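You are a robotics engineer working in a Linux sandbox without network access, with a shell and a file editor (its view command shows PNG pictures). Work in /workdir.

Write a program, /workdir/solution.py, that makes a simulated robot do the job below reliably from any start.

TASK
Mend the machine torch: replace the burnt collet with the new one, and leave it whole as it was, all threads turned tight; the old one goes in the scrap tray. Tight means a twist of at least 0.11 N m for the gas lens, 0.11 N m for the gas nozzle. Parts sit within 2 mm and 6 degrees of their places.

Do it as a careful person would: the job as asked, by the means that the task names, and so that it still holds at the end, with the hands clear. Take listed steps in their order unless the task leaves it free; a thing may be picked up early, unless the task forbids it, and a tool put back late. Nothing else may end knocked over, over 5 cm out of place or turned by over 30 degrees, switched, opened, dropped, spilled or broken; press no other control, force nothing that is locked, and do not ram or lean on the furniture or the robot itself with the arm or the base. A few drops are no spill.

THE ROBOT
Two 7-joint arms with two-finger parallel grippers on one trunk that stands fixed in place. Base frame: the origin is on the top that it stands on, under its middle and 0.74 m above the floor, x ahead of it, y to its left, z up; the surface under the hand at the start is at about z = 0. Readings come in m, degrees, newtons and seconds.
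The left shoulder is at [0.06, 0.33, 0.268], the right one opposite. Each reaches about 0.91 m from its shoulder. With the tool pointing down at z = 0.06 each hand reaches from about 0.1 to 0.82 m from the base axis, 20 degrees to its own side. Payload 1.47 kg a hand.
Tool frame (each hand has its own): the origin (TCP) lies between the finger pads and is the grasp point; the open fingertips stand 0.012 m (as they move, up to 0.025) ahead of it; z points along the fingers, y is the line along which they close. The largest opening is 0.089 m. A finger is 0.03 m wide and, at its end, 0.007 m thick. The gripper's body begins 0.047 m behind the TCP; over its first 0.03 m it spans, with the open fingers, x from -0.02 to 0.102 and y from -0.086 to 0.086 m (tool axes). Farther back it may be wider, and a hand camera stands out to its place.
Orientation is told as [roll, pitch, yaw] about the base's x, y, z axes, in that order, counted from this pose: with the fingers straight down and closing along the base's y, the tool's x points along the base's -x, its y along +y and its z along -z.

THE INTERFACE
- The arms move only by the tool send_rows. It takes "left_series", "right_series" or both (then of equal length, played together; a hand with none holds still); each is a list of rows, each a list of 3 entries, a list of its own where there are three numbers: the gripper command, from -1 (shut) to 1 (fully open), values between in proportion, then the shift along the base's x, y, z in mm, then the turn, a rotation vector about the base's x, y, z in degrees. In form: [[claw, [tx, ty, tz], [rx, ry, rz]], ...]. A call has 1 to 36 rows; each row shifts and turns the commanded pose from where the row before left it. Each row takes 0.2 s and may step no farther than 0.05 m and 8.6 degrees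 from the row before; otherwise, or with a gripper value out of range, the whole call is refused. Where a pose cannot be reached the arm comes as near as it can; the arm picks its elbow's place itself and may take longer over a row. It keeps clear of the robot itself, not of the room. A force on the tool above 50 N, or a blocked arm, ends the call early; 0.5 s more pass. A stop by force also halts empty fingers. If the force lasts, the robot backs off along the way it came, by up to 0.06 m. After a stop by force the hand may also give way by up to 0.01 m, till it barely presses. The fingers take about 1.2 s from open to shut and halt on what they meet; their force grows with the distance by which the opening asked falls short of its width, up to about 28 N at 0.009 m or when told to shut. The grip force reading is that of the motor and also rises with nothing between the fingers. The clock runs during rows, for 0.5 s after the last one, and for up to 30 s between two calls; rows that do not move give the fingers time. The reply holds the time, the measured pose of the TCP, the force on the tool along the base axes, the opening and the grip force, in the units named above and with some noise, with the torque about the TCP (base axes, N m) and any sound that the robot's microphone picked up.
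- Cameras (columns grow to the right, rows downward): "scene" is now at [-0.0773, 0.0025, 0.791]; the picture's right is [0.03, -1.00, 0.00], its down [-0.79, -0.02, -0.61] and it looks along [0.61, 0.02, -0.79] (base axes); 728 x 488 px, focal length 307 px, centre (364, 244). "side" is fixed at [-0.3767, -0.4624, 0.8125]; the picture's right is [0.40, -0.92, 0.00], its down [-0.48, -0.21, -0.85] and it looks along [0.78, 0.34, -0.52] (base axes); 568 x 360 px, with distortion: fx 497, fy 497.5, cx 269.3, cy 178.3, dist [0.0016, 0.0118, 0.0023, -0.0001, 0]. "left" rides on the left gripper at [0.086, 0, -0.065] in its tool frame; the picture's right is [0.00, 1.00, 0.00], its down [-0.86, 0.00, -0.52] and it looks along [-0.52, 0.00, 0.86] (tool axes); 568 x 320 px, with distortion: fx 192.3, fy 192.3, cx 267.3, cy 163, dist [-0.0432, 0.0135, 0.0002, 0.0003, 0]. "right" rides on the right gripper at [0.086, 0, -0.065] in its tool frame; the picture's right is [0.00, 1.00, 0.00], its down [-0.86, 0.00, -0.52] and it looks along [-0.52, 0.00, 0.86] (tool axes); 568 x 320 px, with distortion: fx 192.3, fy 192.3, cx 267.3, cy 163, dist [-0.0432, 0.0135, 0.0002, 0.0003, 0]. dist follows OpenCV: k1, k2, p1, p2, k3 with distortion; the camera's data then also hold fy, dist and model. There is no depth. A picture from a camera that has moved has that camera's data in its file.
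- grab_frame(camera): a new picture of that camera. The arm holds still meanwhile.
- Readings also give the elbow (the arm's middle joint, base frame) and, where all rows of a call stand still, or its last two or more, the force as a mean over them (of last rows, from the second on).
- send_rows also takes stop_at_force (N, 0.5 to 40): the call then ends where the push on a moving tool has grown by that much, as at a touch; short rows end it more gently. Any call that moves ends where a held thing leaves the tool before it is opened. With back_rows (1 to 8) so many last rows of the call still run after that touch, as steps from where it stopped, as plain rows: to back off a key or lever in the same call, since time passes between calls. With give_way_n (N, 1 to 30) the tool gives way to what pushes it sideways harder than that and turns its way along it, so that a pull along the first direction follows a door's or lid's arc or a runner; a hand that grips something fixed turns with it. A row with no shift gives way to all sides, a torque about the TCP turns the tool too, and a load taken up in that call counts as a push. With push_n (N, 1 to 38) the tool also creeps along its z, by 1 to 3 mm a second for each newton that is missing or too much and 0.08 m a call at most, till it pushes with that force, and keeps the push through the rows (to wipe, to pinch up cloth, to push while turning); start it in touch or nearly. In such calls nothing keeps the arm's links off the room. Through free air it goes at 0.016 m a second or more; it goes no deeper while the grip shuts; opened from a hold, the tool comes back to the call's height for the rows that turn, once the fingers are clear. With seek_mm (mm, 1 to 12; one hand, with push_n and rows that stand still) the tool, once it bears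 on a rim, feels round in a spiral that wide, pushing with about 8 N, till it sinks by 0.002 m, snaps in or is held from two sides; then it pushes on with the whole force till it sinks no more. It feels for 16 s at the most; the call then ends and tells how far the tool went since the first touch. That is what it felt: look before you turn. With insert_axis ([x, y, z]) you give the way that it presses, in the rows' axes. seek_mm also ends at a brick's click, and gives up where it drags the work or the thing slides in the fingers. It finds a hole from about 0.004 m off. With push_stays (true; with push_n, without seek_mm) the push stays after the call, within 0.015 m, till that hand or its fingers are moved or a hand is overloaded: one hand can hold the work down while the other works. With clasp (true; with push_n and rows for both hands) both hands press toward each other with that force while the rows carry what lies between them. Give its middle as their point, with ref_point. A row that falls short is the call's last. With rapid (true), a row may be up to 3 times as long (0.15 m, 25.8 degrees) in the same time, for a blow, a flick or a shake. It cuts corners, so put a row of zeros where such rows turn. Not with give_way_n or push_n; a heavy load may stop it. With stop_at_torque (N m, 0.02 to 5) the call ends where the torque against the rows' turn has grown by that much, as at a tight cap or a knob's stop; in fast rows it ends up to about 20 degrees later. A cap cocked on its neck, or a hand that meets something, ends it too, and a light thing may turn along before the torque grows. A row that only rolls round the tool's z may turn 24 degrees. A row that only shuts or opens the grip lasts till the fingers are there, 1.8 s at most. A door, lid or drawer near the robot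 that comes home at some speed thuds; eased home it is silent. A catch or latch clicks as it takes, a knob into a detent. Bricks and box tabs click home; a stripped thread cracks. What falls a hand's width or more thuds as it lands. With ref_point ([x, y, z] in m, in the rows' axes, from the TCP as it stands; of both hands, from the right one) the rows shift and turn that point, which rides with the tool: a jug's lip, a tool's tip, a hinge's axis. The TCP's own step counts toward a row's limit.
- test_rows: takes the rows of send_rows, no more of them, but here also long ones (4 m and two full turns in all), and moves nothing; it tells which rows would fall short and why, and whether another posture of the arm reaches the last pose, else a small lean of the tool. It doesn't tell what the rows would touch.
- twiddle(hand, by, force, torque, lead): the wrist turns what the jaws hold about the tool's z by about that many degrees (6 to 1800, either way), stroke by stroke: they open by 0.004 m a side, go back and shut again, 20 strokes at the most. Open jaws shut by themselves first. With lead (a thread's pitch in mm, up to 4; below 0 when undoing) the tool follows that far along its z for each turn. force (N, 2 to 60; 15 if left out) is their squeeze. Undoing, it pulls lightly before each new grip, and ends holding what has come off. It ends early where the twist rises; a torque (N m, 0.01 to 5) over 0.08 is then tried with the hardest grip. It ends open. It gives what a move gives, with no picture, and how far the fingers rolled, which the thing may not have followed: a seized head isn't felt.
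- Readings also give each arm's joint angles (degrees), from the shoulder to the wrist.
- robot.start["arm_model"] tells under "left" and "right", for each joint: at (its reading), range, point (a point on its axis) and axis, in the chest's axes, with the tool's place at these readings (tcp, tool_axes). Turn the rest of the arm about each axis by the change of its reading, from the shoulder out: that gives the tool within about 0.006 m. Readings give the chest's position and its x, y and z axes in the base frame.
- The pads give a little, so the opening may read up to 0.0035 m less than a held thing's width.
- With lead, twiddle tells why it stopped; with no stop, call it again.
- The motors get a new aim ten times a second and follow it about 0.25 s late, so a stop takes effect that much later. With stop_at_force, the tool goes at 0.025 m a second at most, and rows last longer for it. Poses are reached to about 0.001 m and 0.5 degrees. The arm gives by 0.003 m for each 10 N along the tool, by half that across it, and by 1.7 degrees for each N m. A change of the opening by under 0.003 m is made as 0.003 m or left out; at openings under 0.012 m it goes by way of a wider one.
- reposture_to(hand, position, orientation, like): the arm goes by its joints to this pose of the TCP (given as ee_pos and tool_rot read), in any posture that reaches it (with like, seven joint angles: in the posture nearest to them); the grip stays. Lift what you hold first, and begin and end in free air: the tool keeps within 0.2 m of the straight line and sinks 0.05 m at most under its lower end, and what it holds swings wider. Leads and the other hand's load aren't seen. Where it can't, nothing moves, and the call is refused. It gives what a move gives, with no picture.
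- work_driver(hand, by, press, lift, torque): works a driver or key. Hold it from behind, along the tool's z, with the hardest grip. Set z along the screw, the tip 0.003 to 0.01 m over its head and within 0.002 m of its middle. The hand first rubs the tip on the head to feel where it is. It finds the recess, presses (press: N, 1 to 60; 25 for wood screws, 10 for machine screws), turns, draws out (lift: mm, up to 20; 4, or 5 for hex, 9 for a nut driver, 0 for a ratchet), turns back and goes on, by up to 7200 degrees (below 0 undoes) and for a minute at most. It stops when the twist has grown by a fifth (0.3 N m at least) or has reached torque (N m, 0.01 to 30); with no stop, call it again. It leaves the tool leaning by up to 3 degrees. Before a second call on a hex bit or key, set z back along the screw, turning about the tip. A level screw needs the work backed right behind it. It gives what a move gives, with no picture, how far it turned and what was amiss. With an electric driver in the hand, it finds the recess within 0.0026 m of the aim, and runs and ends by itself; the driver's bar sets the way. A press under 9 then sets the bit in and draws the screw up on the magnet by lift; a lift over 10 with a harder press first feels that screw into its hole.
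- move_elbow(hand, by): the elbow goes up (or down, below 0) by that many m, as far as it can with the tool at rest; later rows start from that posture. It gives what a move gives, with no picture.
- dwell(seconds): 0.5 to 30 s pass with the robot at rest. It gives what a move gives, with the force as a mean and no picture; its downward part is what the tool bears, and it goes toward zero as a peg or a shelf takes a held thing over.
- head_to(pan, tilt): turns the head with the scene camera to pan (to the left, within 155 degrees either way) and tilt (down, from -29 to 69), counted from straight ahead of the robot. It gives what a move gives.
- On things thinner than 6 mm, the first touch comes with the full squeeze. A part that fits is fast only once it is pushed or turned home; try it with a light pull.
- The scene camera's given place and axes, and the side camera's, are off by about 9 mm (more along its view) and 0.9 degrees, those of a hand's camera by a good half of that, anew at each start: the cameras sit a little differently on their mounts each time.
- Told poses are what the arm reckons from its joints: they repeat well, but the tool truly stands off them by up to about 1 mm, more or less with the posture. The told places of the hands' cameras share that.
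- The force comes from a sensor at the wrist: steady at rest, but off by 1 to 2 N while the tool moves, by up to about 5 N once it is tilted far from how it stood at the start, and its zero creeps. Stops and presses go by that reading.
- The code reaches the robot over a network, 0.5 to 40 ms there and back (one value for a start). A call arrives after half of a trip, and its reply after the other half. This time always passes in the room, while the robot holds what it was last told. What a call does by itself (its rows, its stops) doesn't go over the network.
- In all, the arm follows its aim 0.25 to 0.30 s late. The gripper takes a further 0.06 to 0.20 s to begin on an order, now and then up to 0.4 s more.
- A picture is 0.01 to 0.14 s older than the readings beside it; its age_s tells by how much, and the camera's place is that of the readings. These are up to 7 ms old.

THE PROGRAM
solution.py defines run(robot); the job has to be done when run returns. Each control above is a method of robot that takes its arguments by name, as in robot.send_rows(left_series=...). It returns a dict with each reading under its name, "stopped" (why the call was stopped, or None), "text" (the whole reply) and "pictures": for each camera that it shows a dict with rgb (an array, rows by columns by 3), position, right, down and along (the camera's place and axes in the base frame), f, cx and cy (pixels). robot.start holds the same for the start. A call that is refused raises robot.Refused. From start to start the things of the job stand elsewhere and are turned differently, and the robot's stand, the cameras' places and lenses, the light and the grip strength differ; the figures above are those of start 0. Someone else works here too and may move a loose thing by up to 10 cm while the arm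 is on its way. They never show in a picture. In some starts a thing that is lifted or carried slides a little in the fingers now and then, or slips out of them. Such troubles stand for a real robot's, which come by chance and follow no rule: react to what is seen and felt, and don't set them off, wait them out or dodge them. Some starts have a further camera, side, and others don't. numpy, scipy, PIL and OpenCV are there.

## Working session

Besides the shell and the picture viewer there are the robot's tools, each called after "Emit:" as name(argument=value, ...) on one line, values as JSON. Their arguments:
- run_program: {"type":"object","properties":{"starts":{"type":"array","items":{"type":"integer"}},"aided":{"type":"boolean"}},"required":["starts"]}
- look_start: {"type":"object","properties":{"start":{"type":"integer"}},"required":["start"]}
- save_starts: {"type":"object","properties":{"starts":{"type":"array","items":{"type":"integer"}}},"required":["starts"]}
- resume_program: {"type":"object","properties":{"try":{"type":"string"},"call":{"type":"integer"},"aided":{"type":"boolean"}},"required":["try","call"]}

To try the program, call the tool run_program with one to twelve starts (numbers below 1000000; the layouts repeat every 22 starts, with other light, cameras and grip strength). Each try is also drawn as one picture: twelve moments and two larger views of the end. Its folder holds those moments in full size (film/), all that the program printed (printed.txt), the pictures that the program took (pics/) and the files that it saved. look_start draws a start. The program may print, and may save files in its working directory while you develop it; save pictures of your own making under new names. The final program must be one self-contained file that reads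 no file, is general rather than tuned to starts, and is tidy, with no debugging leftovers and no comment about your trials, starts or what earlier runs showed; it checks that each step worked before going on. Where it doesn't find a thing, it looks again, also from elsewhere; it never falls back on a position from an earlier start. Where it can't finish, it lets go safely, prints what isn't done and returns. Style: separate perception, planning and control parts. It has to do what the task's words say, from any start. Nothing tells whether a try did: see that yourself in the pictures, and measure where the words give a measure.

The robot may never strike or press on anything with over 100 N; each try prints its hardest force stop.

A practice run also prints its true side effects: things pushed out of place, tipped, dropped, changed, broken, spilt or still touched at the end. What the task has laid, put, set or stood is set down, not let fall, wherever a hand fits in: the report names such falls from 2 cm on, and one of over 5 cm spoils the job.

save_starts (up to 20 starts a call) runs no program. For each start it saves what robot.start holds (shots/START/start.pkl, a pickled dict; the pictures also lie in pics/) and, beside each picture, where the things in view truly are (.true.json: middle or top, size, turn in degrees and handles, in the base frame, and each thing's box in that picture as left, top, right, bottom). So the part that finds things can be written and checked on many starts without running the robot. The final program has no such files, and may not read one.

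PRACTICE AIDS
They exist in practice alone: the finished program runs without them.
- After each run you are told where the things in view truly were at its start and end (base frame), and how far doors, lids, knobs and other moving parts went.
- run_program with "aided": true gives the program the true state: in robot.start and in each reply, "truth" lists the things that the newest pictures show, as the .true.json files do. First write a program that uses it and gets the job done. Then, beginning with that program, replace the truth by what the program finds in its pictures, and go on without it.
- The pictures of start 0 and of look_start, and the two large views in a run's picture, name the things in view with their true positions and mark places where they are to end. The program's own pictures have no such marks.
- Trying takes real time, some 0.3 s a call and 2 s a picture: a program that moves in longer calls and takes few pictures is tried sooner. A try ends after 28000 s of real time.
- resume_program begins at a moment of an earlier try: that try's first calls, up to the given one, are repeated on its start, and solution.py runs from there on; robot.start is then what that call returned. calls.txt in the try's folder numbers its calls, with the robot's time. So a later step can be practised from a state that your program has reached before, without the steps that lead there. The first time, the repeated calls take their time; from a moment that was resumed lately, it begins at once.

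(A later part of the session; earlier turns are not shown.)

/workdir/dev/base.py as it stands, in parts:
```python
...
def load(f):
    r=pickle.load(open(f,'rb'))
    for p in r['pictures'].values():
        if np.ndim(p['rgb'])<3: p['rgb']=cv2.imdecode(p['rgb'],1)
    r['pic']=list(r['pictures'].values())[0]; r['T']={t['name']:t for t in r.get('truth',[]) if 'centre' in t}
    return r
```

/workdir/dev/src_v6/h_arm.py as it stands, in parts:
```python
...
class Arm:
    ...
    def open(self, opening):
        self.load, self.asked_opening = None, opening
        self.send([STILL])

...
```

```bash
cd /workdir && sed -n 215,430p src/i_job.py; cat dev/log.py dev/drop2.py dev/harn.py dev/build.sh dev/show.sh dev/ev.sh
```

```text
    def drop_gently(self):
        """As a last resort, lowers a part to the bench however it is held."""
        arm = self.arm
        if arm.load:
            arm.travel(Pose(arm.planner.free_spot(arm.load, roomy=True) + 0.16 * UP, arm.aim.axes))
            arm.feel(arm.aim.raised(-0.15), 2)
            arm.open(arm.opening + FINGER_ROOM)
            self.free_hand()

    def pick(self, part, destination):
        self.reached.append(self.world[part](part.middle))
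        grasp = self.approach(part, destination)
        arm, pose = self.arm, self.world[part]
        arm.planner.failed.append(grasp)    # till it has worked
        leeway = 0.0 if upright(pose) else 0.003    # beside a lying part the fingers may meet the ground
        if arm.feel(grasp.raised(-leeway), 4) and (not leeway or arm.tool.place[2] > grasp.place[2] + leeway):
            raise Setback(f"a finger has met something by the {part.name}")
        arm.shut_on(part, grip_on(part, pose, Pose(arm.tool.place, grasp.axes)))
        self.reached.clear()
        if part.thread and part in self.world.fitted():
            self.unscrew(part, grasp)
        if arm.feel(arm.aim.raised(max(rise(self.world, part, arm.aim * arm.grip), 0)), 8):
            raise Setback(f"the {part.name} has stuck")
        del self.world[part]
        arm.planner.failed.clear()
        arm.move(arm.planner.within_reach(arm.aim.raised(SLIDE_ROOM)))

    def approach(self, part, destination):
        """Brings an open hand just over the part; returns the pose for the grasp, as the part is seen from there."""
        for _ in range(4):
            planned = self.world[part]
            planner, grasp = best_grasp(self.planners, part, planned, destination(part))
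            if grasp.tool is None or (self.tries_at(part, planned) > 3 and not self.world.socket(planned)):
                self.dislodge(part)
                raise Setback(f"the {part.name} had to be pushed into the open")
            arm = next(arm for arm in self.arms if arm.planner is planner)
            self.use(arm)
            arm.open(grasp.opening)
            arm.travel(planner.within_reach(hovering(grasp.tool, max(part.top(planned) + 0.012, SAFE_HEIGHT))))
            view = self.eyes.hand(arm)
            if not self.eyes.track(view):
                break
        else:
            raise Setback("things keep moving")
        socket = self.world.socket(planned)
        seen = self.eyes.refine([view], socket or part) if socket or angle(planned.axes[:, 2], UP) < 2 else True
        if part is ELECTRODE and socket is HOLDER:
            seen = self.eyes.measure_lean([view, *self.side_views()])
        if (not seen or self.eyes.misses(view, part)) and self.tries_at(part, planned) < 2:
            raise Setback(f"the {part.name} is not where it was")
        tool = self.world[part] * planned.inverse() * grasp.tool
        arm.move(hovering(tool, part.top(planned) + 0.008))
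        return tool

    def dislodge(self, part):
        """Pushes a loose part that the fingers can't get round toward the open."""
        pose = self.world[part]
        arm, shove = min(((arm, arm.planner.shove(part, pose)) for arm in self.arms),
                         key=lambda option: option[1].cost + 3 * (option[0] is not self.arm))
        if shove.tool is None or self.world.socket(pose):
            raise Trouble(f"no hand can take the {part.name} where it has to go")
        self.use(arm)
        arm.open(0.0)
        arm.travel(arm.planner.within_reach(hovering(shove.tool, SAFE_HEIGHT)))
        arm.move(shove.tool.raised(0.025))
        if arm.feel(shove.tool.raised(-0.003), 3):
            arm.move(arm.aim.raised(0.001))
        if arm.tool.place[2] < shove.tool.place[2] + 0.003:
            arm.feel(arm.aim.shifted(shove.shift), 8)
            self.world[part] = pose.shifted(0.7 * shove.shift)
            arm.move(arm.aim.shifted(0.003 * UP - 0.1 * shove.shift))
        arm.move(arm.planner.within_reach(arm.aim.raised(0.04)))

    def side_views(self):
        arm, views = self.arm, []
        for tool in [arm.planner.within_reach(arm.aim * Pose((0, aside, 0))) for aside in (-0.05, 0.05)]:
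            if arm.planner.allows(tool, arm.opening):
                arm.travel(tool)
                views.append(self.eyes.hand(arm))
        return views

    def put(self, part, destination):
        arm = self.arm
        goal = self.carry(part, destination)
        socket = self.world.socket(goal * arm.grip)
        if socket:
            goal = self.insert(part, goal, socket)
        elif arm.feel(goal.raised(0.008), 4) or not arm.feel(goal.raised(-0.010), 2, 0.002):
            raise Setback(f"the {part.name} has not met the ground where it should")
        self.world[part] = goal * arm.grip
        if part.thread and socket:
            self.screw_on(part, goal)
        arm.open(arm.opening + FINGER_ROOM)
        if tilt_of(arm.aim) > 25:
            arm.move(arm.planner.within_reach(arm.aim * Pose((0, 0, -0.035))))
        arm.move(arm.planner.within_reach(hovering(arm.aim, part.top(self.world[part]) + 0.012)))
        if upright(self.world[part]) and self.eyes.misses(self.eyes.hand(arm), part):
            raise Setback(f"the {part.name} is not where it was put")

    def carry(self, part, destination):
        """Brings the held part over its destination; returns the tool's pose that holds it there."""
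        arm = self.arm
        for _ in range(4):
            cost, goal = arm.planner.placing(part, arm.grip, destination(part))
            if np.isinf(cost):
                raise Setback(f"the {part.name} can't be put down from this grasp")
            berth = goal * arm.grip
            height = max(rise(self.world, part, berth) + SLIDE_ROOM, SAFE_HEIGHT - part.bottom(berth))
            arm.travel(arm.planner.within_reach(goal.raised(height)))
            view = self.eyes.hand(arm)
            if upright(berth):
                self.eyes.check_grip(arm, view)
            if self.eyes.track(view, arm.held):
                continue
            bearer = self.world.bearer(berth.place)
            if bearer is None:
                return berth * arm.grip.inverse()
            before = self.world[bearer]
            if self.eyes.refine([view], bearer, arm.held) or bearer is TORCH:
                return self.world[bearer] * before.inverse() * berth * arm.grip.inverse()
            self.search(bearer, before.place)
        raise Setback("things keep moving")

    def insert(self, part, goal, socket):
        """Lowers the part home, or to the start of its thread; returns the tool's pose that holds it home."""
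        arm, berth = self.arm, goal * self.arm.grip
        entry, rim = rise(self.world, part, berth), HOLE_DEPTH if socket is HOLDER else part.entry
        for attempt, aside in enumerate(INSERTION_OFFSETS):
            if attempt or socket is HOLDER:
                arm.move(goal.raised(entry + 0.010))
                view, before = self.eyes.hand(arm), self.world[socket]
                self.eyes.check_grip(arm, view, pressed=attempt > 0)
                self.eyes.refine([view], socket, arm.held)
                berth = self.world[socket] * before.inverse() * berth
                goal = (berth * arm.grip.inverse()).shifted(turn("z", goal.yaw) @ (aside, 0, 0))
            arm.move(goal.raised(entry + 0.006))
            on_rim = part is ELECTRODE and arm.feel(goal.raised(rim - 0.005), 2, 0.001)   # a harder touch tips it
            if not on_rim and not arm.feel(goal.raised(part.thread - 0.010), 3, 0.004):
                arm.move(goal.raised(entry))
                raise Setback(f"the {part.name} has met nothing")
            if part is not ELECTRODE and arm.tool.place[2] - goal.place[2] - part.thread > 0.0018:
                arm.seek()
            short = arm.tool.place[2] - goal.place[2] - part.thread
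            if short < 0.005:
                arm.grip = goal.raised(short).inverse() * berth
                return goal.raised(short)
            if on_rim:
                arm.grip = arm.tool.inverse() * (arm.tool * arm.grip).raised(rim - short)
                goal = berth * arm.grip.inverse()
            arm.move(arm.aim.raised(max(goal.place[2] + entry - arm.aim.place[2], 0.003)))
        raise Setback(f"the {part.name} has not gone home")

    # Threads

    def rewind(self, part, place, swing):
        """Lets go of a threaded part and takes it again with the wrist turned to this swing."""
        arm, grip = self.arm, self.arm.grip
        arm.open(part.span(grip.axes[1]) + 0.014)
        arm.roll(swing - arm.swing, 23)
        arm.move(Pose(place, tool_axes(arm.aim.yaw)))
        arm.shut_on(part, grip)

    def unscrew(self, part, grasp):
        arm, risen = self.arm, self.world[part].place[2] - part.seat[2]
        home = grasp.place - risen * UP
        for _ in range(12):
            stroke = STROKE / 2 - arm.swing
            arm.roll(stroke, 15, THREAD_PITCH)
            risen += stroke * THREAD_PITCH / 360
            if risen > part.thread and not arm.resists_pull():
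                return
            self.rewind(part, home + min(risen, part.thread) * UP, -STROKE / 2)
        raise Trouble(f"the {part.name} does not come off its thread")

    def screw_on(self, part, goal):
        """Turns the part till it bears well over the twist asked; a smaller margin does if the fingers slip."""
        arm, sunk, twists = self.arm, 0.0, []
        for _ in range(12):
            self.rewind(part, goal.place + max(part.thread - sunk, 0) * UP, STROKE / 2)
            before, near_seat = arm.swing, sunk > part.thread - 0.8 * THREAD_PITCH
            if arm.roll(-STROKE, 6.5 if near_seat else 12, THREAD_PITCH, stop_at_torque=0.07):
                twists.append(self.tighten())
            sunk += (before - arm.swing) * THREAD_PITCH / 360
            if max(twists, default=0) > (FIRM if len(twists) < 3 else 1.35 * TIGHT):
                if sunk < 0.6 * part.thread:
                    raise Setback(f"the {part.name} has jammed on its thread")
                return
        raise Setback(f"the {part.name} does not come tight")

    def tighten(self):
        """Turns on by small steps; returns the highest twist that the part has borne over two of them."""
        arm, twists, borne = self.arm, [], 0.0
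        while borne <= FIRM and len(twists) < 20 and arm.swing > -STROKE / 2 - 20:
            arm.roll(-2, 2)
            twists.append(arm.reading("wrist_torque")[2])
            if len(twists) > 1:
                borne = max(borne, min(twists[-2:]))
            if len(twists) > 3 and np.mean(twists[-4:]) < 0.04:
                break
        return borne


def run(robot):
    job = Job(robot)
    try:
        job.mend()
    except (Trouble, Setback, robot.Refused) as trouble:
        print(f"Stopped, since {trouble}.")
    job.withdraw()
    for *_, words in job.steps:
        print(f"Not done: {words}.")


# ---- development only: logging
import pickle, time, traceback
np.set_printoptions(precision=4,suppress=True,linewidth=200)
NAMES={ELECTRODE:'pointed tungsten electrode'}
def tname(t): return NAMES.get(t,t.name)
def true_pose(thing,t):
    c=np.array(t['centre']); z=t['foot_top_z'][0]
    if thing is GUIDE: return Pose.level(c[0],c[1],z,t['yaw'])*Pose((0.013,0,0))
    if t['tilt']>20: return Pose(c,turn('z',t['yaw'])@turn('y',t['tilt']))
    return Pose.level(c[0],c[1],z,t['yaw'])
# ---- hooks
import builtins
def print(*a):
    with open('log.txt','a') as f: builtins.print(*a,file=f)
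    if not str(a[0]).startswith((' ','Done')): builtins.print(*a)
DEV=dict(n=0,seen={},truth={},job=None)
def _mid(thing,pose):
    c=np.vstack(thing.shape); return pose((c.min(0)+c.max(0))/2)
def _off(thing,pose):
    t=DEV['seen'].get(tname(thing))
    lean=np.round(np.degrees(np.arccos(np.clip(pose.axes[2,2],-1,1))),1)
    s=f'{thing.name} at {pose.place} yaw {pose.yaw:.1f} lean {lean}'
    if thing is TORCH:
        t=DEV['seen'].get('insulator ring')
        return s+(f' ERR {np.round(1000*(pose.place-t["centre"])[:2],1)}' if t else '')
    return s+(f' ERR {np.round(1000*(_mid(thing,pose)-t["centre"]),1)} tyaw {t["yaw"]} ttilt {t["tilt"]}' if t else '')
_init=Job.__init__
def init(self,robot):
    _init(self,robot); DEV['job']=self
    grab=robot.grab_frame
    class R:
        def __getattr__(s,k): return getattr(robot,k)
        def grab_frame(s,camera):
            r=grab(camera=camera); DEV['n']+=1; job=DEV['job']
            DEV['seen']={t['name']:t for t in r.get('truth',[]) if 'centre' in t}
            arm=next((a for a in job.arms if a.side==camera),None)
            for n,t in DEV['seen'].items():
                o=DEV['truth'].get(n)
                if o and n not in DEV.get('touched',()) and np.abs(np.subtract(o['centre'],t['centre'])).max()>0.003: print('   MOVED',n,o['centre'],t['centre'],t['yaw'],t['tilt'])
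            DEV['truth'].update(DEV['seen']); DEV['touched']={tname(a.load) for a in job.arms if a.load}
            extra=dict(world={t.name:(p.place,p.axes) for t,p in job.world.items()},mounts=dict(job.eyes.mounts))
            if arm: extra.update(tool=(arm.tool.place,arm.tool.axes),opening=arm.opening,load=arm.load and arm.load.name,grip=arm.load and (arm.grip.place,arm.grip.axes))
            q=dict(r); q['pictures']={k:dict(v,rgb=cv2.imencode('.png',np.asarray(v['rgb']))[1]) for k,v in r['pictures'].items()}
            tag=traceback.extract_stack()[-4].name
            pickle.dump(dict(q,**extra,tag=tag),open('v%03d.pkl'%DEV['n'],'wb')); print('   v%03d'%DEV['n'],camera,tag)
            return r
    self.eyes.robot=R()
Job.__init__=init
def _wrap(name,which):
    f=getattr(Eyes,name)
    def g(self,*a,**k):
        t0=time.process_time(); r=f(self,*a,**k); th=which(a)
        if name=='check_grip': d=_off(a[0].load,a[0].tool*a[0].grip)
        else: d=_off(th,self.world[th]) if th in self.world else th.name
        print('   *',name,r,d,'cpu %.1f'%(time.process_time()-t0)); return r
    setattr(Eyes,name,g)
for _n,_w in dict(find_torch=lambda a:TORCH,calibrate=lambda a:TORCH,find_loose=lambda a:a[1],find_part=lambda a:a[1],refine=lambda a:a[1],measure_lean=lambda a:ELECTRODE,check_grip=lambda a:None).items(): _wrap(_n,_w)
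_misses=Eyes.misses
def misses(self,view,thing,held=None):
    r=_misses(self,view,thing,held)
    if r: print('   * MISSES',_off(thing,self.world[thing]))
    return r
Eyes.misses=misses
_send=Arm.send
def send(self,moves,**o):
    try: return _send(self,moves,**o)
    finally:
        if self.load: DEV.setdefault('touched',set()).add(tname(self.load))
        l=self.readings;h=self.side; st=traceback.extract_stack()
        extra=' | '.join(x for x in l['text'].split('\n') if not x.startswith(('clock','left_','right_','chest','head','left joints','right joints')))
        print('     ',h[0],'/'.join(f.name for f in st[-4:-1]),len(moves),'t',l['clock'],'p',l[h+'_ee_pos'],'e',np.round(1000*(self.tool.place-self.aim.place),1),'r',l[h+'_tool_rot'],'F',l[h+'_force'],'Tz',l[h+'_wrist_torque'][2],'w',l[h+'_width'],'j',[int(a) for a in l[h+'_joint angles']],extra[:400])
Arm.send=send

# ---- development only: let parts fall beside the torch, to practise the recovery
_carry=Job.carry
def carry(self,part,destination):
    if 'rng' not in DEV:
        DEV['rng']=np.random.default_rng(int(abs(self.world[TORCH].place[0]*1e7))%100000)
        DEV['plan']=set(DEV['rng'].choice(DROPS,NDROPS,replace=False).tolist()); print('plan',sorted(DEV['plan']))
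    k=10-len(self.steps); arm=self.arm; rng=DEV['rng']
    if k in DEV['plan'] and upright(arm.tool*arm.grip):
        DEV['plan'].discard(k)
        r=rng.uniform(0.035,0.07); spot=self.world[TORCH](turn('z',rng.uniform(0,360))@(r,0,0))
        tool=arm.planner.within_reach(Pose(spot+0.2*UP,tool_axes(arm.planner.bearing(spot)+np.clip(arm.swing,-100,100))))
        arm.travel(tool); arm.load=None
        print('DROP',part.name,(arm.tool*arm.grip).place)
        arm.open(arm.opening+0.012); arm.open(0.0)
        raise Slip(part,arm.tool.place)
    return _carry(self,part,destination)
Job.carry=carry
_dis=Job.dislodge
def dislodge(self,part):
    print('SHOVE',part.name,self.world[part](part.middle)); return _dis(self,part)
Job.dislodge=dislodge
DROPS,NDROPS=list(range(10)),3
exec(open('/workdir/dev/base.py').read())
exec(open('/workdir/dev/log.py').read().split('# ---- hooks')[0])
import sys
RUNS=sorted(glob.glob('/workdir/runs/018_start*')+glob.glob('/workdir/runs/020_start*'))
THINGS=[HOLDER,TRAY,SLOTTED_BLOCK,LEAFLET,NEW_COLLET,OLD_COLLET,ELECTRODE,LENS,NOZZLE,GUIDE]
BYNAME={t.name:t for t in THINGS}
def without(W,*l): return {t:p for t,p in W.items() if t not in l}
def hv(d,k,mount=None):
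    r=load(f'{d}/v{k:03d}.pkl')
    if 'tool' in r:
        tool=Pose(*r['tool']); v=View(r['pic'],mount,finger_pieces(tool,r['opening'])); v.tool=tool
    else: v=View(r['pic'],mount)
    v.r=r; v.side=list(r['pictures'])[0]; v.k=k; return v
def draw(v,pieces,win,s,gam=0.6):
    win=np.array(win); im=Image.fromarray(np.clip(crop(v.image,win)**gam*140,0,255).astype('uint8')); im=im.resize((int(im.width*s),int(im.height*s)),Image.BICUBIC); D=ImageDraw.Draw(im)
    for p in pieces:
        h=(hull_of(v,p)[1]-win[:2]+.5)*s; D.line([tuple(a) for a in h]+[tuple(h[0])],fill=(0,255,0))
    return im
def around(v,p,h): c=v.project(p)[0].astype(int); return (c[0]-h,c[1]-h,c[0]+h,c[1]+h)
def err(a,b): return np.round([*(1000*(a.place-b.place)[:2]),wrap(a.yaw-b.yaw)],1)
def cal(d):
    c=pickle.load(open(d+'/cal.pkl','rb')); c['torch']=Pose(*c['torch']); return c
def index(d):
    out=[]
    for f in sorted(glob.glob(d+'/v*.pkl')):
        r=pickle.load(open(f,'rb')); out.append((int(f[-7:-4]),list(r['pictures'])[0],r['tag'],r.get('load')))
    return out
def truths(d,upto):
    T={}
    for k in range(1,upto+1): T.update({t['name']:t for t in pickle.load(open(f'{d}/v{k:03d}.pkl','rb')).get('truth',[]) if 'centre' in t})
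    return T
def states(d):
    """yield (view, world from truth-ish) for each hand view after calibration"""
    c=cal(d); T=truths(d,7); idx=index(d)
    for k,side,tag,ld in idx:
        r=pickle.load(open(f'{d}/v{k:03d}.pkl','rb')); now={t['name']:t for t in r.get('truth',[]) if 'centre' in t}; T.update(now)
        if k<8 or side!=c['side']: continue
        W={TORCH:c['torch']}
        for th in THINGS:
            if tname(th) in T and th.name!=ld:
                p=true_pose(th,T[tname(th)])
                if isinstance(th,Part) and apart(p.place,c['torch'](th.seat))<0.004 and p.place[2]>0.08: p=c['torch']*Pose(th.seat)
                W[th]=p
        yield k,tag,ld and BYNAME[ld],W,now,c
ALL={t.name:t for t in THINGS+[TORCH]}
def replay(d,k):
    """a saved view of the logging hook with its world"""
    r=load(f'{d}/v{k:03d}.pkl'); side=list(r['pictures'])[0]
    v=hv(d,k,r['mounts'].get(side)); v.world=World({ALL[n]:Pose(*p) for n,p in r['world'].items()})
    v.load=r.get('load') and ALL[r['load']]; v.grip=v.load and Pose(*r['grip']); return v
#!/bin/bash
cd /workdir; cat src/*.py "$@" > solution.py; python3 -c "import ast;ast.parse(open('solution.py').read())"
#!/bin/bash
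# show.sh run from-pattern n
grep -A${3:-60} -m1 -E "$2" /workdir/runs/$1/log.txt | sed -E 's/ j \[[^]]*\]//; s/\(right hand\): the force on the tool changed by as much as was asked.*/TOUCH/; s/\(left hand\): the force on the tool changed by as much as was asked.*/TOUCH/; s#/follow/send2?##; s#/send2##' | cut -c1-${4:-190}
#!/bin/bash
# ev.sh run from-pattern n : events only
grep -A2000 -m1 -E "$2" /workdir/runs/$1/log.txt | grep -E "DROP|Trying|Stopped|While|\*|MOVED|heard|Done|stopped|out of reach|shut_on|/open" | sed -E 's/ j \[[^]]*\]//; s/\((right|left) hand\): the force on the tool changed by as much as was asked.*/TOUCH/; s#/follow/send2?##; s#/send2##; s/ e \[[^]]*\]//; s/ Tz [-0-9.]*//; s/ cpu.*//' | head -${3:-60} | cut -c1-${4:-175}
```

```bash
cd /workdir && ls runs | tail -12; sed -n 30,110p runs/030_start707/log.txt | sed -E 's#/follow/send2?##' | cut -c1-260
```

```text
029_start618
029_start619
030_start700
030_start701
030_start702
030_start703
030_start704
030_start705
030_start706
030_start707
030_start708
030_start709
      r pick/feel/follow 15 t 60.0 p [0.6926, -0.0258, 0.1199] e [-0.3 -0.7 -0.1] r [-0.1, 10.0, -180.0] F [0.0, -0.1, 0.2] Tz 0.0 w 0.056 j [12, 48, 23, 69, -26, 57, 39] 
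      r transfer/pick/shut_on 1 t 61.4 p [0.6926, -0.0249, 0.1202] e [-0.3  0.2  0.2] r [-0.2, 10.0, -180.0] F [-0.2, 1.9, 0.5] Tz 0.0 w 0.036 j [12, 48, 23, 69, -26, 57, 39] 
      r pick/feel/follow 6 t 63.1 p [0.693, -0.0247, 0.1437] e [ 0.1  0.4 -0.2] r [-0.1, 10.0, -180.0] F [0.2, -0.1, -0.7] Tz -0.01 w 0.036 j [12, 47, 23, 67, -25, 60, 38] 
      r move/go/follow 2 t 64.0 p [0.6924, -0.0253, 0.1617] e [-0.5 -0.2 -0.2] r [-0.1, 10.0, -180.0] F [0.1, 0.0, -0.7] Tz -0.01 w 0.036 j [12, 46, 24, 66, -24, 62, 38] 
plan [0, 1, 4]
      r travel/go/follow 9 t 66.4 p [0.6362, 0.0285, 0.1993] e [-0.2 -0.3 -0.7] r [0.0, -0.1, -173.8] F [0.1, -0.2, -0.9] Tz -0.01 w 0.036 j [19, 50, 25, 51, -19, 82, 33] 
DROP wire guide [0.6346 0.0283 0.1641]
      r put/carry/open 1 t 67.5 p [0.6363, 0.0286, 0.1998] e [-0.1 -0.2 -0.2] r [0.0, -0.1, -173.8] F [0.3, 0.1, 0.0] Tz -0.01 w 0.0476 j [19, 50, 25, 50, -19, 82, 33] heard: thud
      r put/carry/open 1 t 69.0 p [0.6363, 0.0286, 0.1997] e [-0.1 -0.2 -0.3] r [0.0, -0.1, -173.8] F [0.1, -0.1, 0.0] Tz 0.0 w 0.0 j [19, 50, 25, 50, -19, 82, 33] 
Trying again, since the wire guide has left the fingers.
      r transfer/free_hand/open 1 t 70.2 p [0.6363, 0.0286, 0.1996] e [-0.1 -0.2 -0.4] r [0.0, -0.1, -173.8] F [0.2, 0.0, 0.0] Tz -0.01 w 0.0119 j [19, 50, 25, 50, -19, 82, 33] 
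      r move/go/follow 3 t 71.3 p [0.6234, 0.0208, 0.2505] e [-0.3 -0.1  0.5] r [0.0, 0.0, -173.8] F [0.1, -0.1, 0.2] Tz -0.01 w 0.0119 j [19, 46, 26, 49, -18, 87, 33] 
      r travel/go/follow 14 t 74.7 p [0.673, -0.0547, 0.2296] e [ 0.1 -0.1 -0.4] r [-0.2, 0.0, 117.0] F [0.1, -0.1, 0.1] Tz -0.01 w 0.0119 j [17, 46, 13, 50, -9, 84, 91] 
   MOVED new collet [0.608, 0.09, 0.016] [0.623, 0.091, 0.005] -72.0 85
   v009 right look_at
      r travel/go/follow 17 t 78.6 p [0.6287, 0.024, 0.2299] e [ 0.   0.2 -0.1] r [0.0, 0.1, -148.1] F [0.1, 0.0, 0.2] Tz -0.01 w 0.0119 j [18, 47, 29, 50, -21, 85, 8] 
   v010 right look_at
      r travel/go/follow 17 t 82.6 p [0.5779, 0.0983, 0.2299] e [ 0.1  0.1 -0.1] r [0.0, 0.1, -52.9] F [0.0, -0.1, 0.2] Tz 0.0 w 0.0119 j [20, 52, 43, 48, -33, 89, -75] 
   v011 right look_at
      r travel/go/follow 28 t 88.8 p [0.6004, 0.1075, 0.1241] e [0.2 0.2 0.3] r [-0.1, -0.2, 125.4] F [-0.1, 0.1, 0.2] Tz 0.0 w 0.0119 j [31, 55, 14, 52, -12, 73, 98] 
   v012 right look_at
      r travel/go/follow 17 t 92.8 p [0.5883, 0.1217, 0.1239] e [-0.5  0.1  0.1] r [0.0, 0.0, -139.4] F [0.1, 0.1, 0.2] Tz -0.01 w 0.0119 j [26, 57, 30, 51, -25, 76, 9] 
   v013 right look_at
      r travel/go/follow 17 t 96.8 p [0.5761, 0.1347, 0.123] e [-0.3 -0.4 -0.8] r [0.0, 0.0, -44.5] F [0.1, 0.1, 0.3] Tz -0.01 w 0.0119 j [23, 61, 42, 51, -37, 78, -79] 
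   v014 right look_at
   * find_part True wire guide at [0.6023 0.1196 0.0142] yaw 68.7 lean 90.0 ERR [-0.1  0.9  0.8] tyaw 72.0 ttilt 89 cpu 13.3
      r travel/go/follow 28 t 125.7 p [0.1994, -0.6295, 0.4179] e [-0.2 -0.4  0.1] r [-0.1, -0.1, -154.7] F [0.1, 0.0, 0.2] Tz -0.01 w 0.0119 j [-57, -25, -5, 110, -2, 95, -87] 
      l travel/go/follow 25 t 131.4 p [0.633, -0.0146, 0.2304] e [0.  0.3 0.4] r [-0.2, 0.0, 44.2] F [-0.2, 0.1, 0.1] Tz 0.0 w 0.0889 j [32, 44, -3, 52, 2, 83, -105] 
   v015 left use
      l travel/go/follow 12 t 134.4 p [0.646, -0.0224, 0.1899] e [ 0.1  0.2 -0.1] r [0.1, 0.0, 99.2] F [-0.2, -0.1, 0.1] Tz 0.01 w 0.0889 j [37, 50, -13, 49, 10, 81, -54] 
   v016 left use
      l travel/go/follow 12 t 137.3 p [0.6285, -0.0117, 0.2498] e [-0.2  0.6 -0.2] r [-0.2, 0.0, 148.8] F [-0.1, 0.1, -0.1] Tz 0.0 w 0.0889 j [41, 44, -20, 50, 14, 86, -6] 
   v017 left use
      l travel/go/follow 12 t 140.3 p [0.646, -0.0226, 0.1901] e [0.1 0.  0.1] r [-0.1, -0.2, -161.0] F [-0.1, -0.1, 0.0] Tz 0.01 w 0.0889 j [42, 52, -26, 48, 20, 82, 42] 
   v018 left use
      l travel/go/follow 12 t 143.2 p [0.6334, -0.0151, 0.2299] e [ 0.4 -0.2 -0.1] r [0.1, -0.2, -106.2] F [-0.1, -0.2, -0.2] Tz 0.0 w 0.0889 j [48, 49, -37, 51, 27, 86, 93] 
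   v019 left use
   * calibrate True torch at [ 0.65   -0.0242  0.    ] yaw 0.4 lean 0.0 ERR [-0.   0.8] cpu 0.7
      l pick/approach/open 1 t 145.3 p [0.6333, -0.0152, 0.2298] e [ 0.3 -0.3 -0.2] r [0.1, -0.2, -106.2] F [-0.2, -0.1, -0.2] Tz 0.0 w 0.056 j [48, 49, -37, 51, 27, 86, 93] 
      l travel/go/follow 28 t 151.5 p [0.6066, 0.1332, 0.1062] e [-0.   0.2 -0.3] r [0.1, -0.2, 72.6] F [-0.2, -0.1, 0.0] Tz 0.0 w 0.056 j [29, 29, -11, 98, 6, 52, -91] 
   v020 left approach
      l move/go/follow 2 t 152.5 p [0.6068, 0.1332, 0.0862] e [0.2 0.2 0.1] r [0.0, -0.2, 72.6] F [-0.3, -0.1, 0.0] Tz 0.0 w 0.056 j [29, 30, -10, 99, 6, 50, -91] 
      l pick/feel/follow 13 t 155.6 p [0.6065, 0.1329, 0.0294] e [-0.1 -0.1 -0.3] r [0.0, -0.2, 72.6] F [-0.1, 0.0, 0.0] Tz 0.01 w 0.056 j [29, 36, -10, 100, 8, 43, -93] 
      l transfer/pick/shut_on 1 t 156.9 p [0.6064, 0.1328, 0.0295] e [-0.2 -0.2 -0.2] r [0.0, -0.2, 72.6] F [-0.2, -0.1, 0.3] Tz 0.01 w 0.036 j [29, 36, -10, 100, 8, 43, -93] 
      l pick/feel/follow 4 t 158.3 p [0.6064, 0.1328, 0.0448] e [-0.2 -0.2  0.1] r [0.0, -0.2, 72.6] F [-0.2, 0.0, -0.9] Tz 0.0 w 0.036 j [29, 34, -10, 100, 8, 45, -92] 
      l move/go/follow 2 t 159.2 p [0.6064, 0.133, 0.0619] e [-0.2  0.  -0.8] r [0.0, -0.2, 72.6] F [-0.2, -0.1, -0.7] Tz 0.01 w 0.036 j [29, 33, -10, 100, 7, 47, -92] 
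      l travel/go/follow 21 t 164.0 p [0.2689, -0.1907, 0.111] e [ 0.1  0.4 -0.4] r [0.0, 0.2, 72.6] F [-0.2, -0.1, -0.9] Tz 0.0 w 0.036 j [66, 24, 2, 104, -1, 50, -38] 
   v021 left carry
      l put/feel/follow 16 t 167.8 p [0.2691, -0.1912, 0.0372] e [ 0.3 -0.1 -0.2] r [0.0, 0.2, 72.6] F [-0.3, -0.1, -0.6] Tz 0.0 w 0.036 j [67, 32, 0, 106, 0, 41, -39] 
      l put/feel/follow 11 t 169.5 p [0.2694, -0.1909, 0.0299] e [ 0.6  0.2 -0. ] r [0.0, 0.2, 72.5] F [-0.1, -0.3, 0.1] Tz 0.0 w 0.036 j [67, 32, 0, 106, 0, 40, -39] stopped in row 6 (left hand): the force on the tool changed by as much as was asked; the comm
      l transfer/put/open 1 t 170.8 p [0.2694, -0.1909, 0.0298] e [ 0.6  0.2 -0.1] r [0.0, 0.2, 72.5] F [-0.2, -0.1, 0.0] Tz -0.01 w 0.0563 j [67, 32, 0, 106, 0, 40, -39] 
      l move/go/follow 4 t 172.2 p [0.2691, -0.1911, 0.0898] e [ 0.3  0.  -0.3] r [-0.1, 0.2, 72.6] F [-0.3, 0.0, -0.3] Tz 0.02 w 0.0563 j [67, 26, 0, 105, 0, 48, -39] 
      l move/go/follow 3 t 173.3 p [0.2691, -0.1905, 0.1398] e [ 0.3  0.6 -0.3] r [0.0, 0.2, 72.5] F [-0.2, 0.1, -0.2] Tz 0.0 w 0.0563 j [66, 22, 1, 102, 0, 54, -39] 
      l travel/go/follow 10 t 175.9 p [0.2973, -0.2895, 0.2298] e [ 0.2 -0.2 -0.2] r [0.0, 0.1, 111.2] F [-0.2, 0.2, -0.1] Tz 0.01 w 0.0563 j [70, 42, -3, 55, 2, 81, 0] 
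   v022 left look_at
      l travel/go/follow 17 t 179.8 p [0.3469, -0.1642, 0.2298] e [ 0.5  0.3 -0.2] r [0.1, 0.2, -153.9] F [-0.2, -0.2, -0.1] Tz 0.0 w 0.0563 j [78, 20, -22, 91, 8, 69, 80] 
   v023 left look_at
      l travel/go/follow 29 t 186.3 p [0.2531, -0.1923, 0.1236] e [ 0.2  0.2 -0.3] r [0.0, -0.2, 17.5] F [-0.2, 0.0, 0.1] Tz 0.01 w 0.0563 j [63, 23, 7, 104, -3, 52, -90] 
   v024 left look_at
      l travel/go/follow 33 t 187.4 p [0.252, -0.1891, 0.1761] e [0. 0. 0.] r [0.0, -0.2, 17.6] F [-0.1, -0.2, 0.0] Tz 0.01 w 0.0563 j [62, 18, 8, 101, -3, 59, -90] left hand out of reach, approached as far as the arm can: row 2 (row 2: the arm would meet the 
      l travel/go/follow 13 t 188.1 p [0.2518, -0.1892, 0.1756] e [0. 0. 0.] r [0.1, -0.2, 17.5] F [0.0, -0.2, -0.1] Tz 0.0 w 0.0563 j [62, 18, 8, 101, -3, 59, -90] left hand out of reach, approached as far as the arm can: row 1 (row 1: the arm would meet the 
      l travel/go/follow 43 t 190.8 p [0.2581, -0.2058, 0.0196] e [0. 0. 0.] r [0.0, 0.0, 17.5] F [0.1, 0.0, 2.5] Tz 0.03 w 0.0668 j [64, 35, 6, 103, -5, 40, -89] stops so far: 1, the hardest at 54 N | stopped in row 7 (left hand): the force on the tool passed
      l travel/go/follow 11 t 193.6 p [0.3561, -0.2493, 0.2298] e [ 0.3  0.6 -0.2] r [-0.2, -0.1, 29.9] F [0.0, 0.0, -0.2] Tz 0.0 w 0.0556 j [59, 38, 5, 62, -3, 78, -85] stops so far: 1, the hardest at 54 N
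   v025 left look_at
      l travel/go/follow 17 t 197.5 p [0.4436, -0.2169, 0.2295] e [-0.2  0.5 -0.5] r [-0.1, -0.1, 125.1] F [-0.1, -0.1, -0.2] Tz 0.0 w 0.0556 j [60, 45, -11, 52, 8, 83, -3] stops so far: 1, the hardest at 54 N
   v026 left look_at
      l travel/go/follow 17 t 201.5 p [0.504, -0.1455, 0.2298] e [-0.3  0.3 -0.2] r [-0.1, -0.2, -139.8] F [-0.1, -0.1, -0.2] Tz 0.01 w 0.0556 j [63, 41, -28, 61, 19, 81, 78] stops so far: 1, the hardest at 54 N
   v027 left look_at
   * MISSES new collet at [0.608  0.0895 0.    ] yaw 0.0 lean 0.0 ERR [-15.   -1.5  10.5] tyaw -72.0 ttilt 85
   * find_loose False new collet at [0.608  0.0895 0.    ] yaw 0.0 lean 0.0 ERR [-15.   -1.5  10.5] tyaw -72.0 ttilt 85 cpu 0.0
      l travel/go/follow 29 t 208.1 p [0.4183, -0.2136, 0.1111] e [ 0.1  0.3 -0.9] r [0.1, 0.0, 30.1] F [-0.1, -0.1, 0.0] Tz 0.01 w 0.0556 j [53, 42, 5, 75, -4, 62, -91] stops so far: 1, the hardest at 54 N
   v028 left look_at
      l travel/go/follow 17 t 212.0 p [0.4455, -0.2191, 0.112] e [-0.   0.8  0. ] r [0.0, -0.1, 125.0] F [-0.1, -0.1, -0.2] Tz 0.0 w 0.0556 j [62, 47, -12, 66, 9, 66, -4] stops so far: 1, the hardest at 54 N
   v029 left look_at
      l travel/go/follow 17 t 216.0 p [0.4488, -0.1912, 0.1113] e [-0.4  0.9 -0.7] r [-0.1, -0.2, -140.0] F [0.0, -0.2, -0.1] Tz 0.01 w 0.0556 j [72, 46, -29, 74, 23, 65, 81] stops so far: 1, the hardest at 54 N
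   v030 left look_at
   * find_part False wire guide at [ 0.2646 -0.2043  0.0142] yaw 61.1 lean 90.0 ERR [-1.9  2.9  0.8] tyaw 76.0 ttilt 89 cpu 0.1
      l travel/go/follow 29 t 222.4 p [0.2723, -0.1041, 0.2293] e [-0.   1.  -0.7] r [-0.4, -0.2, 32.0] F [0.1, -0.2, -0.2] Tz 0.01 w 0.0556 j [67, 2, -3, 114, 0, 63, -84] stops so far: 1, the hardest at 54 N
   v031 left look_at
      l travel/go/follow 17 t 226.4 p [0.4037, -0.13, 0.2297] e [-0.4  0.  -0.3] r [-0.2, -0.3, 126.8] F [-0.2, -0.1, 0.0] Tz 0.01 w 0.0556 j [67, 21, -16, 90, 6, 70, -3] stops so far: 1, the hardest at 54 N
   v032 left look_at
```

```bash
cd /workdir && for r in 701 706 707 709; do echo == $r; grep -n -E "out of reach" runs/030_start$r/log.txt | head -8 | sed -E 's#/follow/send2?##; s/ F \[[^]]*\]//; s/ e \[[^]]*\]//' | cut -c1-520; done; grep -h -o -E "\(row [0-9]+: [^)]*\)" runs/0[23]*/log.txt | sed -E 's/row [0-9]+/row N/; s/[0-9.]+/N/g' | sort | uniq -c
```

```text
== 701
98:      r travel/go/follow 17 t 198.0 p [-0.0265, -0.1031, 0.1832] r [-0.1, -0.1, -60.9] Tz 0.0 w 0.0121 j [93, -47, 15, 161, 12, 65, -20] right hand out of reach, approached as far as the arm can: row 1 (row 1: the arm would meet the robot's body; short by 0.012 m and 8.0 degrees)
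99:      r travel/go/follow 19 t 199.2 p [-0.0265, -0.1031, 0.1832] r [-0.1, -0.1, -60.9] Tz 0.0 w 0.0121 j [93, -47, 15, 161, 12, 65, -20] right hand out of reach, approached as far as the arm can: row 3 (row 3: the arm would meet the robot's body; short by 0.009 m and 8.0 degrees)
100:      r travel/go/follow 15 t 199.9 p [-0.0265, -0.1031, 0.1832] r [-0.1, -0.1, -60.9] Tz 0.0 w 0.0121 j [93, -47, 15, 161, 12, 65, -20] right hand out of reach, approached as far as the arm can: row 1 (row 1: the arm would meet the robot's body; short by 0.009 m and 8.0 degrees)
168:      l travel/go/follow 17 t 348.2 p [-0.1362, 0.0507, 0.253] r [0.2, -0.1, 36.2] Tz 0.01 w 0.0887 j [85, -31, 32, 137, 17, 71, -34] left hand out of reach, approached as far as the arm can: row 12 (row 12: the arm would meet the robot's body; short by 0.01 m and 6.0 degrees)
169:      l travel/go/follow 4 t 348.9 p [-0.1362, 0.0509, 0.253] r [0.2, -0.1, 36.2] Tz 0.0 w 0.0887 j [85, -31, 32, 137, 17, 71, -34] left hand out of reach, approached as far as the arm can: row 1 (row 1: the arm would meet the robot's body; short by 0.012 m and 7.0 degrees)
170:      l travel/go/follow 36 t 350.1 p [-0.1289, 0.0629, 0.2558] r [0.2, -0.1, 31.6] Tz 0.02 w 0.0887 j [87, -34, 30, 138, 17, 72, -39] left hand out of reach, approached as far as the arm can: row 3 (row 3: the arm would meet the robot's body; short by 0.008 m and 3.0 degrees)
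171:      l travel/go/follow 18 t 350.8 p [-0.129, 0.0627, 0.2558] r [0.2, -0.1, 31.7] Tz 0.01 w 0.0887 j [87, -34, 30, 138, 17, 72, -39] left hand out of reach, approached as far as the arm can: row 1 (row 1: the arm would meet the robot's body; short by 0.04 m and 7.0 degrees)
173:      l move/go/follow 3 t 351.6 p [-0.129, 0.0627, 0.2558] r [0.2, -0.1, 31.7] Tz 0.02 w 0.0887 j [87, -34, 30, 138, 17, 72, -39] left hand out of reach, approached as far as the arm can: row 1 (row 1: the arm would meet the robot's body; short by 0.025 m and 0.0 degrees)
== 706
104:      r travel/go/follow 33 t 227.7 p [0.0216, -0.1186, 0.1098] r [-0.1, 0.0, -70.7] Tz 0.0 w 0.044 j [93, -47, 8, 174, 7, 52, -14] right hand out of reach, approached as far as the arm can: row 15 (row 15: the arm would meet the robot's body; short by 0.004 m and 8.0 degrees)
105:      r travel/go/follow 18 t 228.4 p [0.0216, -0.1186, 0.1097] r [-0.1, 0.0, -70.7] Tz -0.01 w 0.044 j [93, -47, 8, 175, 7, 52, -14] right hand out of reach, approached as far as the arm can: row 1 (row 1: the arm would meet the robot's body; short by 0.004 m and 8.0 degrees)
147:      r travel/go/follow 20 t 309.7 p [-0.0025, 0.0235, 0.2597] r [0.1, 0.0, -114.6] Tz 0.0 w 0.044 j [47, -32, 43, 132, 22, 73, 13] right hand out of reach, approached as far as the arm can: row 11 (row 11: the arm would meet the robot's body; short by 0.018 m and 8.0 degrees)
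148:      r travel/go/follow 8 t 310.4 p [-0.0025, 0.0235, 0.2596] r [0.1, 0.0, -114.7] Tz 0.0 w 0.044 j [47, -32, 43, 132, 22, 73, 13] right hand out of reach, approached as far as the arm can: row 1 (row 1: the arm would meet the robot's body; short by 0.019 m and 8.0 degrees)
149:      r travel/go/follow 24 t 311.6 p [-0.0025, 0.0235, 0.2596] r [0.1, 0.0, -114.7] Tz -0.01 w 0.044 j [47, -32, 43, 132, 22, 73, 13] right hand out of reach, approached as far as the arm can: row 3 (row 3: the arm would meet the robot's body; short by 0.012 m and 8.0 degrees)
150:      r travel/go/follow 20 t 312.4 p [-0.0025, 0.0235, 0.2596] r [0.1, 0.0, -114.7] Tz -0.01 w 0.044 j [47, -32, 43, 132, 22, 73, 13] right hand out of reach, approached as far as the arm can: row 1 (row 1: the arm would meet the robot's body; short by 0.012 m and 8.0 degrees)
151:      r travel/go/follow 12 t 313.6 p [-0.0025, 0.0235, 0.2596] r [0.1, 0.0, -114.7] Tz 0.0 w 0.044 j [47, -32, 43, 132, 22, 73, 13] right hand out of reach, approached as far as the arm can: row 3 (row 3: the arm would meet the robot's body; short by 0.027 m and 8.0 degrees)
152:      r travel/go/follow 8 t 314.3 p [-0.0025, 0.0235, 0.2596] r [0.1, 0.0, -114.7] Tz 0.0 w 0.044 j [47, -32, 43, 132, 22, 73, 13] right hand out of reach, approached as far as the arm can: row 1 (row 1: the arm would meet the robot's body; short by 0.027 m and 8.0 degrees)
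== 707
89:      l travel/go/follow 33 t 187.4 p [0.252, -0.1891, 0.1761] r [0.0, -0.2, 17.6] Tz 0.01 w 0.0563 j [62, 18, 8, 101, -3, 59, -90] left hand out of reach, approached as far as the arm can: row 2 (row 2: the arm would meet the other arm; short by 0.021 m and 0.0 degrees)
90:      l travel/go/follow 13 t 188.1 p [0.2518, -0.1892, 0.1756] r [0.1, -0.2, 17.5] Tz 0.0 w 0.0563 j [62, 18, 8, 101, -3, 59, -90] left hand out of reach, approached as far as the arm can: row 1 (row 1: the arm would meet the other arm; short by 0.005 m and 8.0 degrees)
== 709
275:      r pick/feel/follow 5 t 551.3 p [0.1054, -0.0194, 0.0518] r [-0.2, -0.3, -59.8] Tz -0.01 w 0.0319 j [175, 117, -99, 152, 94, 119, -93] right hand out of reach, approached as far as the arm can: row 4 (row 4: joint 1, 2 at its end (1 is at the shoulder); short by 0.005 m and 0.0 degrees)
297:      r travel/go/follow 24 t 592.5 p [0.0972, -0.1091, 0.1364] r [-0.1, -0.1, -152.3] Tz 0.0 w 0.012 j [175, 117, -122, 161, 67, 126, -13] right hand out of reach, approached as far as the arm can: row 18 (row 18: joint 1, 2 at its end (1 is at the shoulder); short by 0.008 m and 6.0 degrees)
298:      r travel/go/follow 5 t 593.3 p [0.0963, -0.1087, 0.1362] r [0.0, -0.2, -154.0] Tz 0.0 w 0.012 j [175, 117, -122, 161, 68, 126, -11] right hand out of reach, approached as far as the arm can: row 1 (row 1: joint 1, 2 at its end (1 is at the shoulder); short by 0.008 m and 6.0 degrees)
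299:      r travel/go/follow 26 t 595.6 p [0.0939, -0.1085, 0.136] r [0.0, -0.4, -146.5] Tz 0.0 w 0.012 j [175, 117, -122, 161, 67, 126, -18] right hand out of reach, approached as far as the arm can: row 4 (row 4: joint 1, 2 at its end (1 is at the shoulder); short by 0.005 m and 8.0 degrees)
300:      r travel/go/follow 21 t 596.6 p [0.0926, -0.1086, 0.1359] r [-0.1, -0.8, -138.7] Tz 0.0 w 0.012 j [175, 117, -122, 161, 67, 127, -26] right hand out of reach, approached as far as the arm can: row 2 (row 2: joint 1, 2 at its end (1 is at the shoulder); short by 0.005 m and 8.0 degrees)
308:      r travel/go/follow 32 t 617.1 p [0.3227, -0.1727, 0.2026] r [-0.2, 0.0, -171.9] Tz -0.01 w 0.012 j [129, 76, -123, 144, 55, 96, -28] right hand out of reach, approached as far as the arm can: row 21 (row 21: the arm would meet the robot's body; short by 0.005 m and 4.0 degrees)
354:      r travel/go/follow 17 t 720.2 p [0.0096, -0.1222, 0.1105] r [7.3, -3.4, -67.1] Tz 0.0 w 0.0329 j [118, -43, -9, 172, -16, 55, 8] right hand out of reach, approached as far as the arm can: row 1 (row 1: the arm would meet the robot's body; short by 0.001 m and 5.0 degrees)
356:      r move/go/follow 3 t 721.0 p [0.0097, -0.1221, 0.1127] r [7.3, -3.4, -67.1] Tz 0.0 w 0.0329 j [118, -44, -9, 172, -16, 56, 8] right hand out of reach, approached as far as the arm can: row 1 (row 1: the arm would meet the robot's body; short by 0.023 m and 0.0 degrees)
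     22 (row N: joint N at its end (N is at the shoulder)
     17 (row N: joint N, N at its end (N is at the shoulder)
      7 (row N: the arm is stretched; short by N m and N degrees)
     37 (row N: the arm would meet the other arm; short by N m and N degrees)
    108 (row N: the arm would meet the robot's body; short by N m and N degrees)
```

```bash
cd /workdir && python3 - <<'E'
import pickle,glob
s=pickle.load(open(sorted(glob.glob('shots/*/start.pkl'))[0],'rb'))
import pprint
pprint.pprint(s['arm_model'],width=200)
E
```

```text
{'left': {'at': [38.21, -14.95, -2.76, 99.92, -0.58, 95.0, -144.3],
          'axis': [[0.0, 0.0, -1.0], [0.6185, 0.7858, 0.0], [0.2027, -0.1595, -0.9662], [0.5813, 0.8136, -0.0124], [-0.8112, 0.5782, -0.0873], [0.5806, 0.8142, -0.0023], [0.0011, 0.002, 1.0]],
          'point': [[0.06, 0.33, 0.0], [0.06, 0.33, 0.0], [0.0006, 0.3767, 0.2831], [0.042, 0.3474, 0.2966], [0.3149, 0.1541, 0.4038], [0.3149, 0.1541, 0.4038], [0.3766, 0.1097, 0.3068]],
          'range': [[-175.0, 175.0], [-116.0, 118.0], [-175.0, 175.0], [-3.0, 181.0], [-175.0, 175.0], [-95.0, 178.0], [-175.0, 175.0]],
          'slides': [False, False, False, False, False, False, False],
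          'tcp': [0.3765, 0.1094, 0.157],
          'tool_axes': [[-1.0, -0.0037, 0.0011], [-0.0037, 1.0, -0.002], [-0.0011, -0.002, -1.0]]},
 'right': {'at': [71.45, -38.03, -49.49, 114.0, -27.95, 92.69, -152.64],
           'axis': [[0.0, 0.0, 1.0], [-0.9481, 0.3181, 0.0], [-0.1959, -0.5841, 0.7877], [-0.4253, 0.7744, 0.4684], [0.8869, 0.4598, 0.0452], [-0.4602, 0.8878, 0.0002], [-0.0016, -0.0006, -1.0]],
           'point': [[0.06, -0.33, 0.0], [0.06, -0.33, 0.0], [0.0026, -0.5011, 0.2308], [0.049, -0.4884, 0.2518], [0.3667, -0.3646, 0.3357], [0.3667, -0.3646, 0.3357], [0.434, -0.3297, 0.2386]],
           'range': [[-175.0, 175.0], [-116.0, 118.0], [-175.0, 175.0], [-3.0, 181.0], [-175.0, 175.0], [-95.0, 178.0], [-175.0, 175.0]],
           'slides': [False, False, False, False, False, False, False],
           'tcp': [0.4338, -0.3297, 0.0888],
           'tool_axes': [[-1.0, -0.0008, 0.0016], [-0.0008, 1.0, -0.0006], [-0.0016, -0.0006, -1.0]]}}
```

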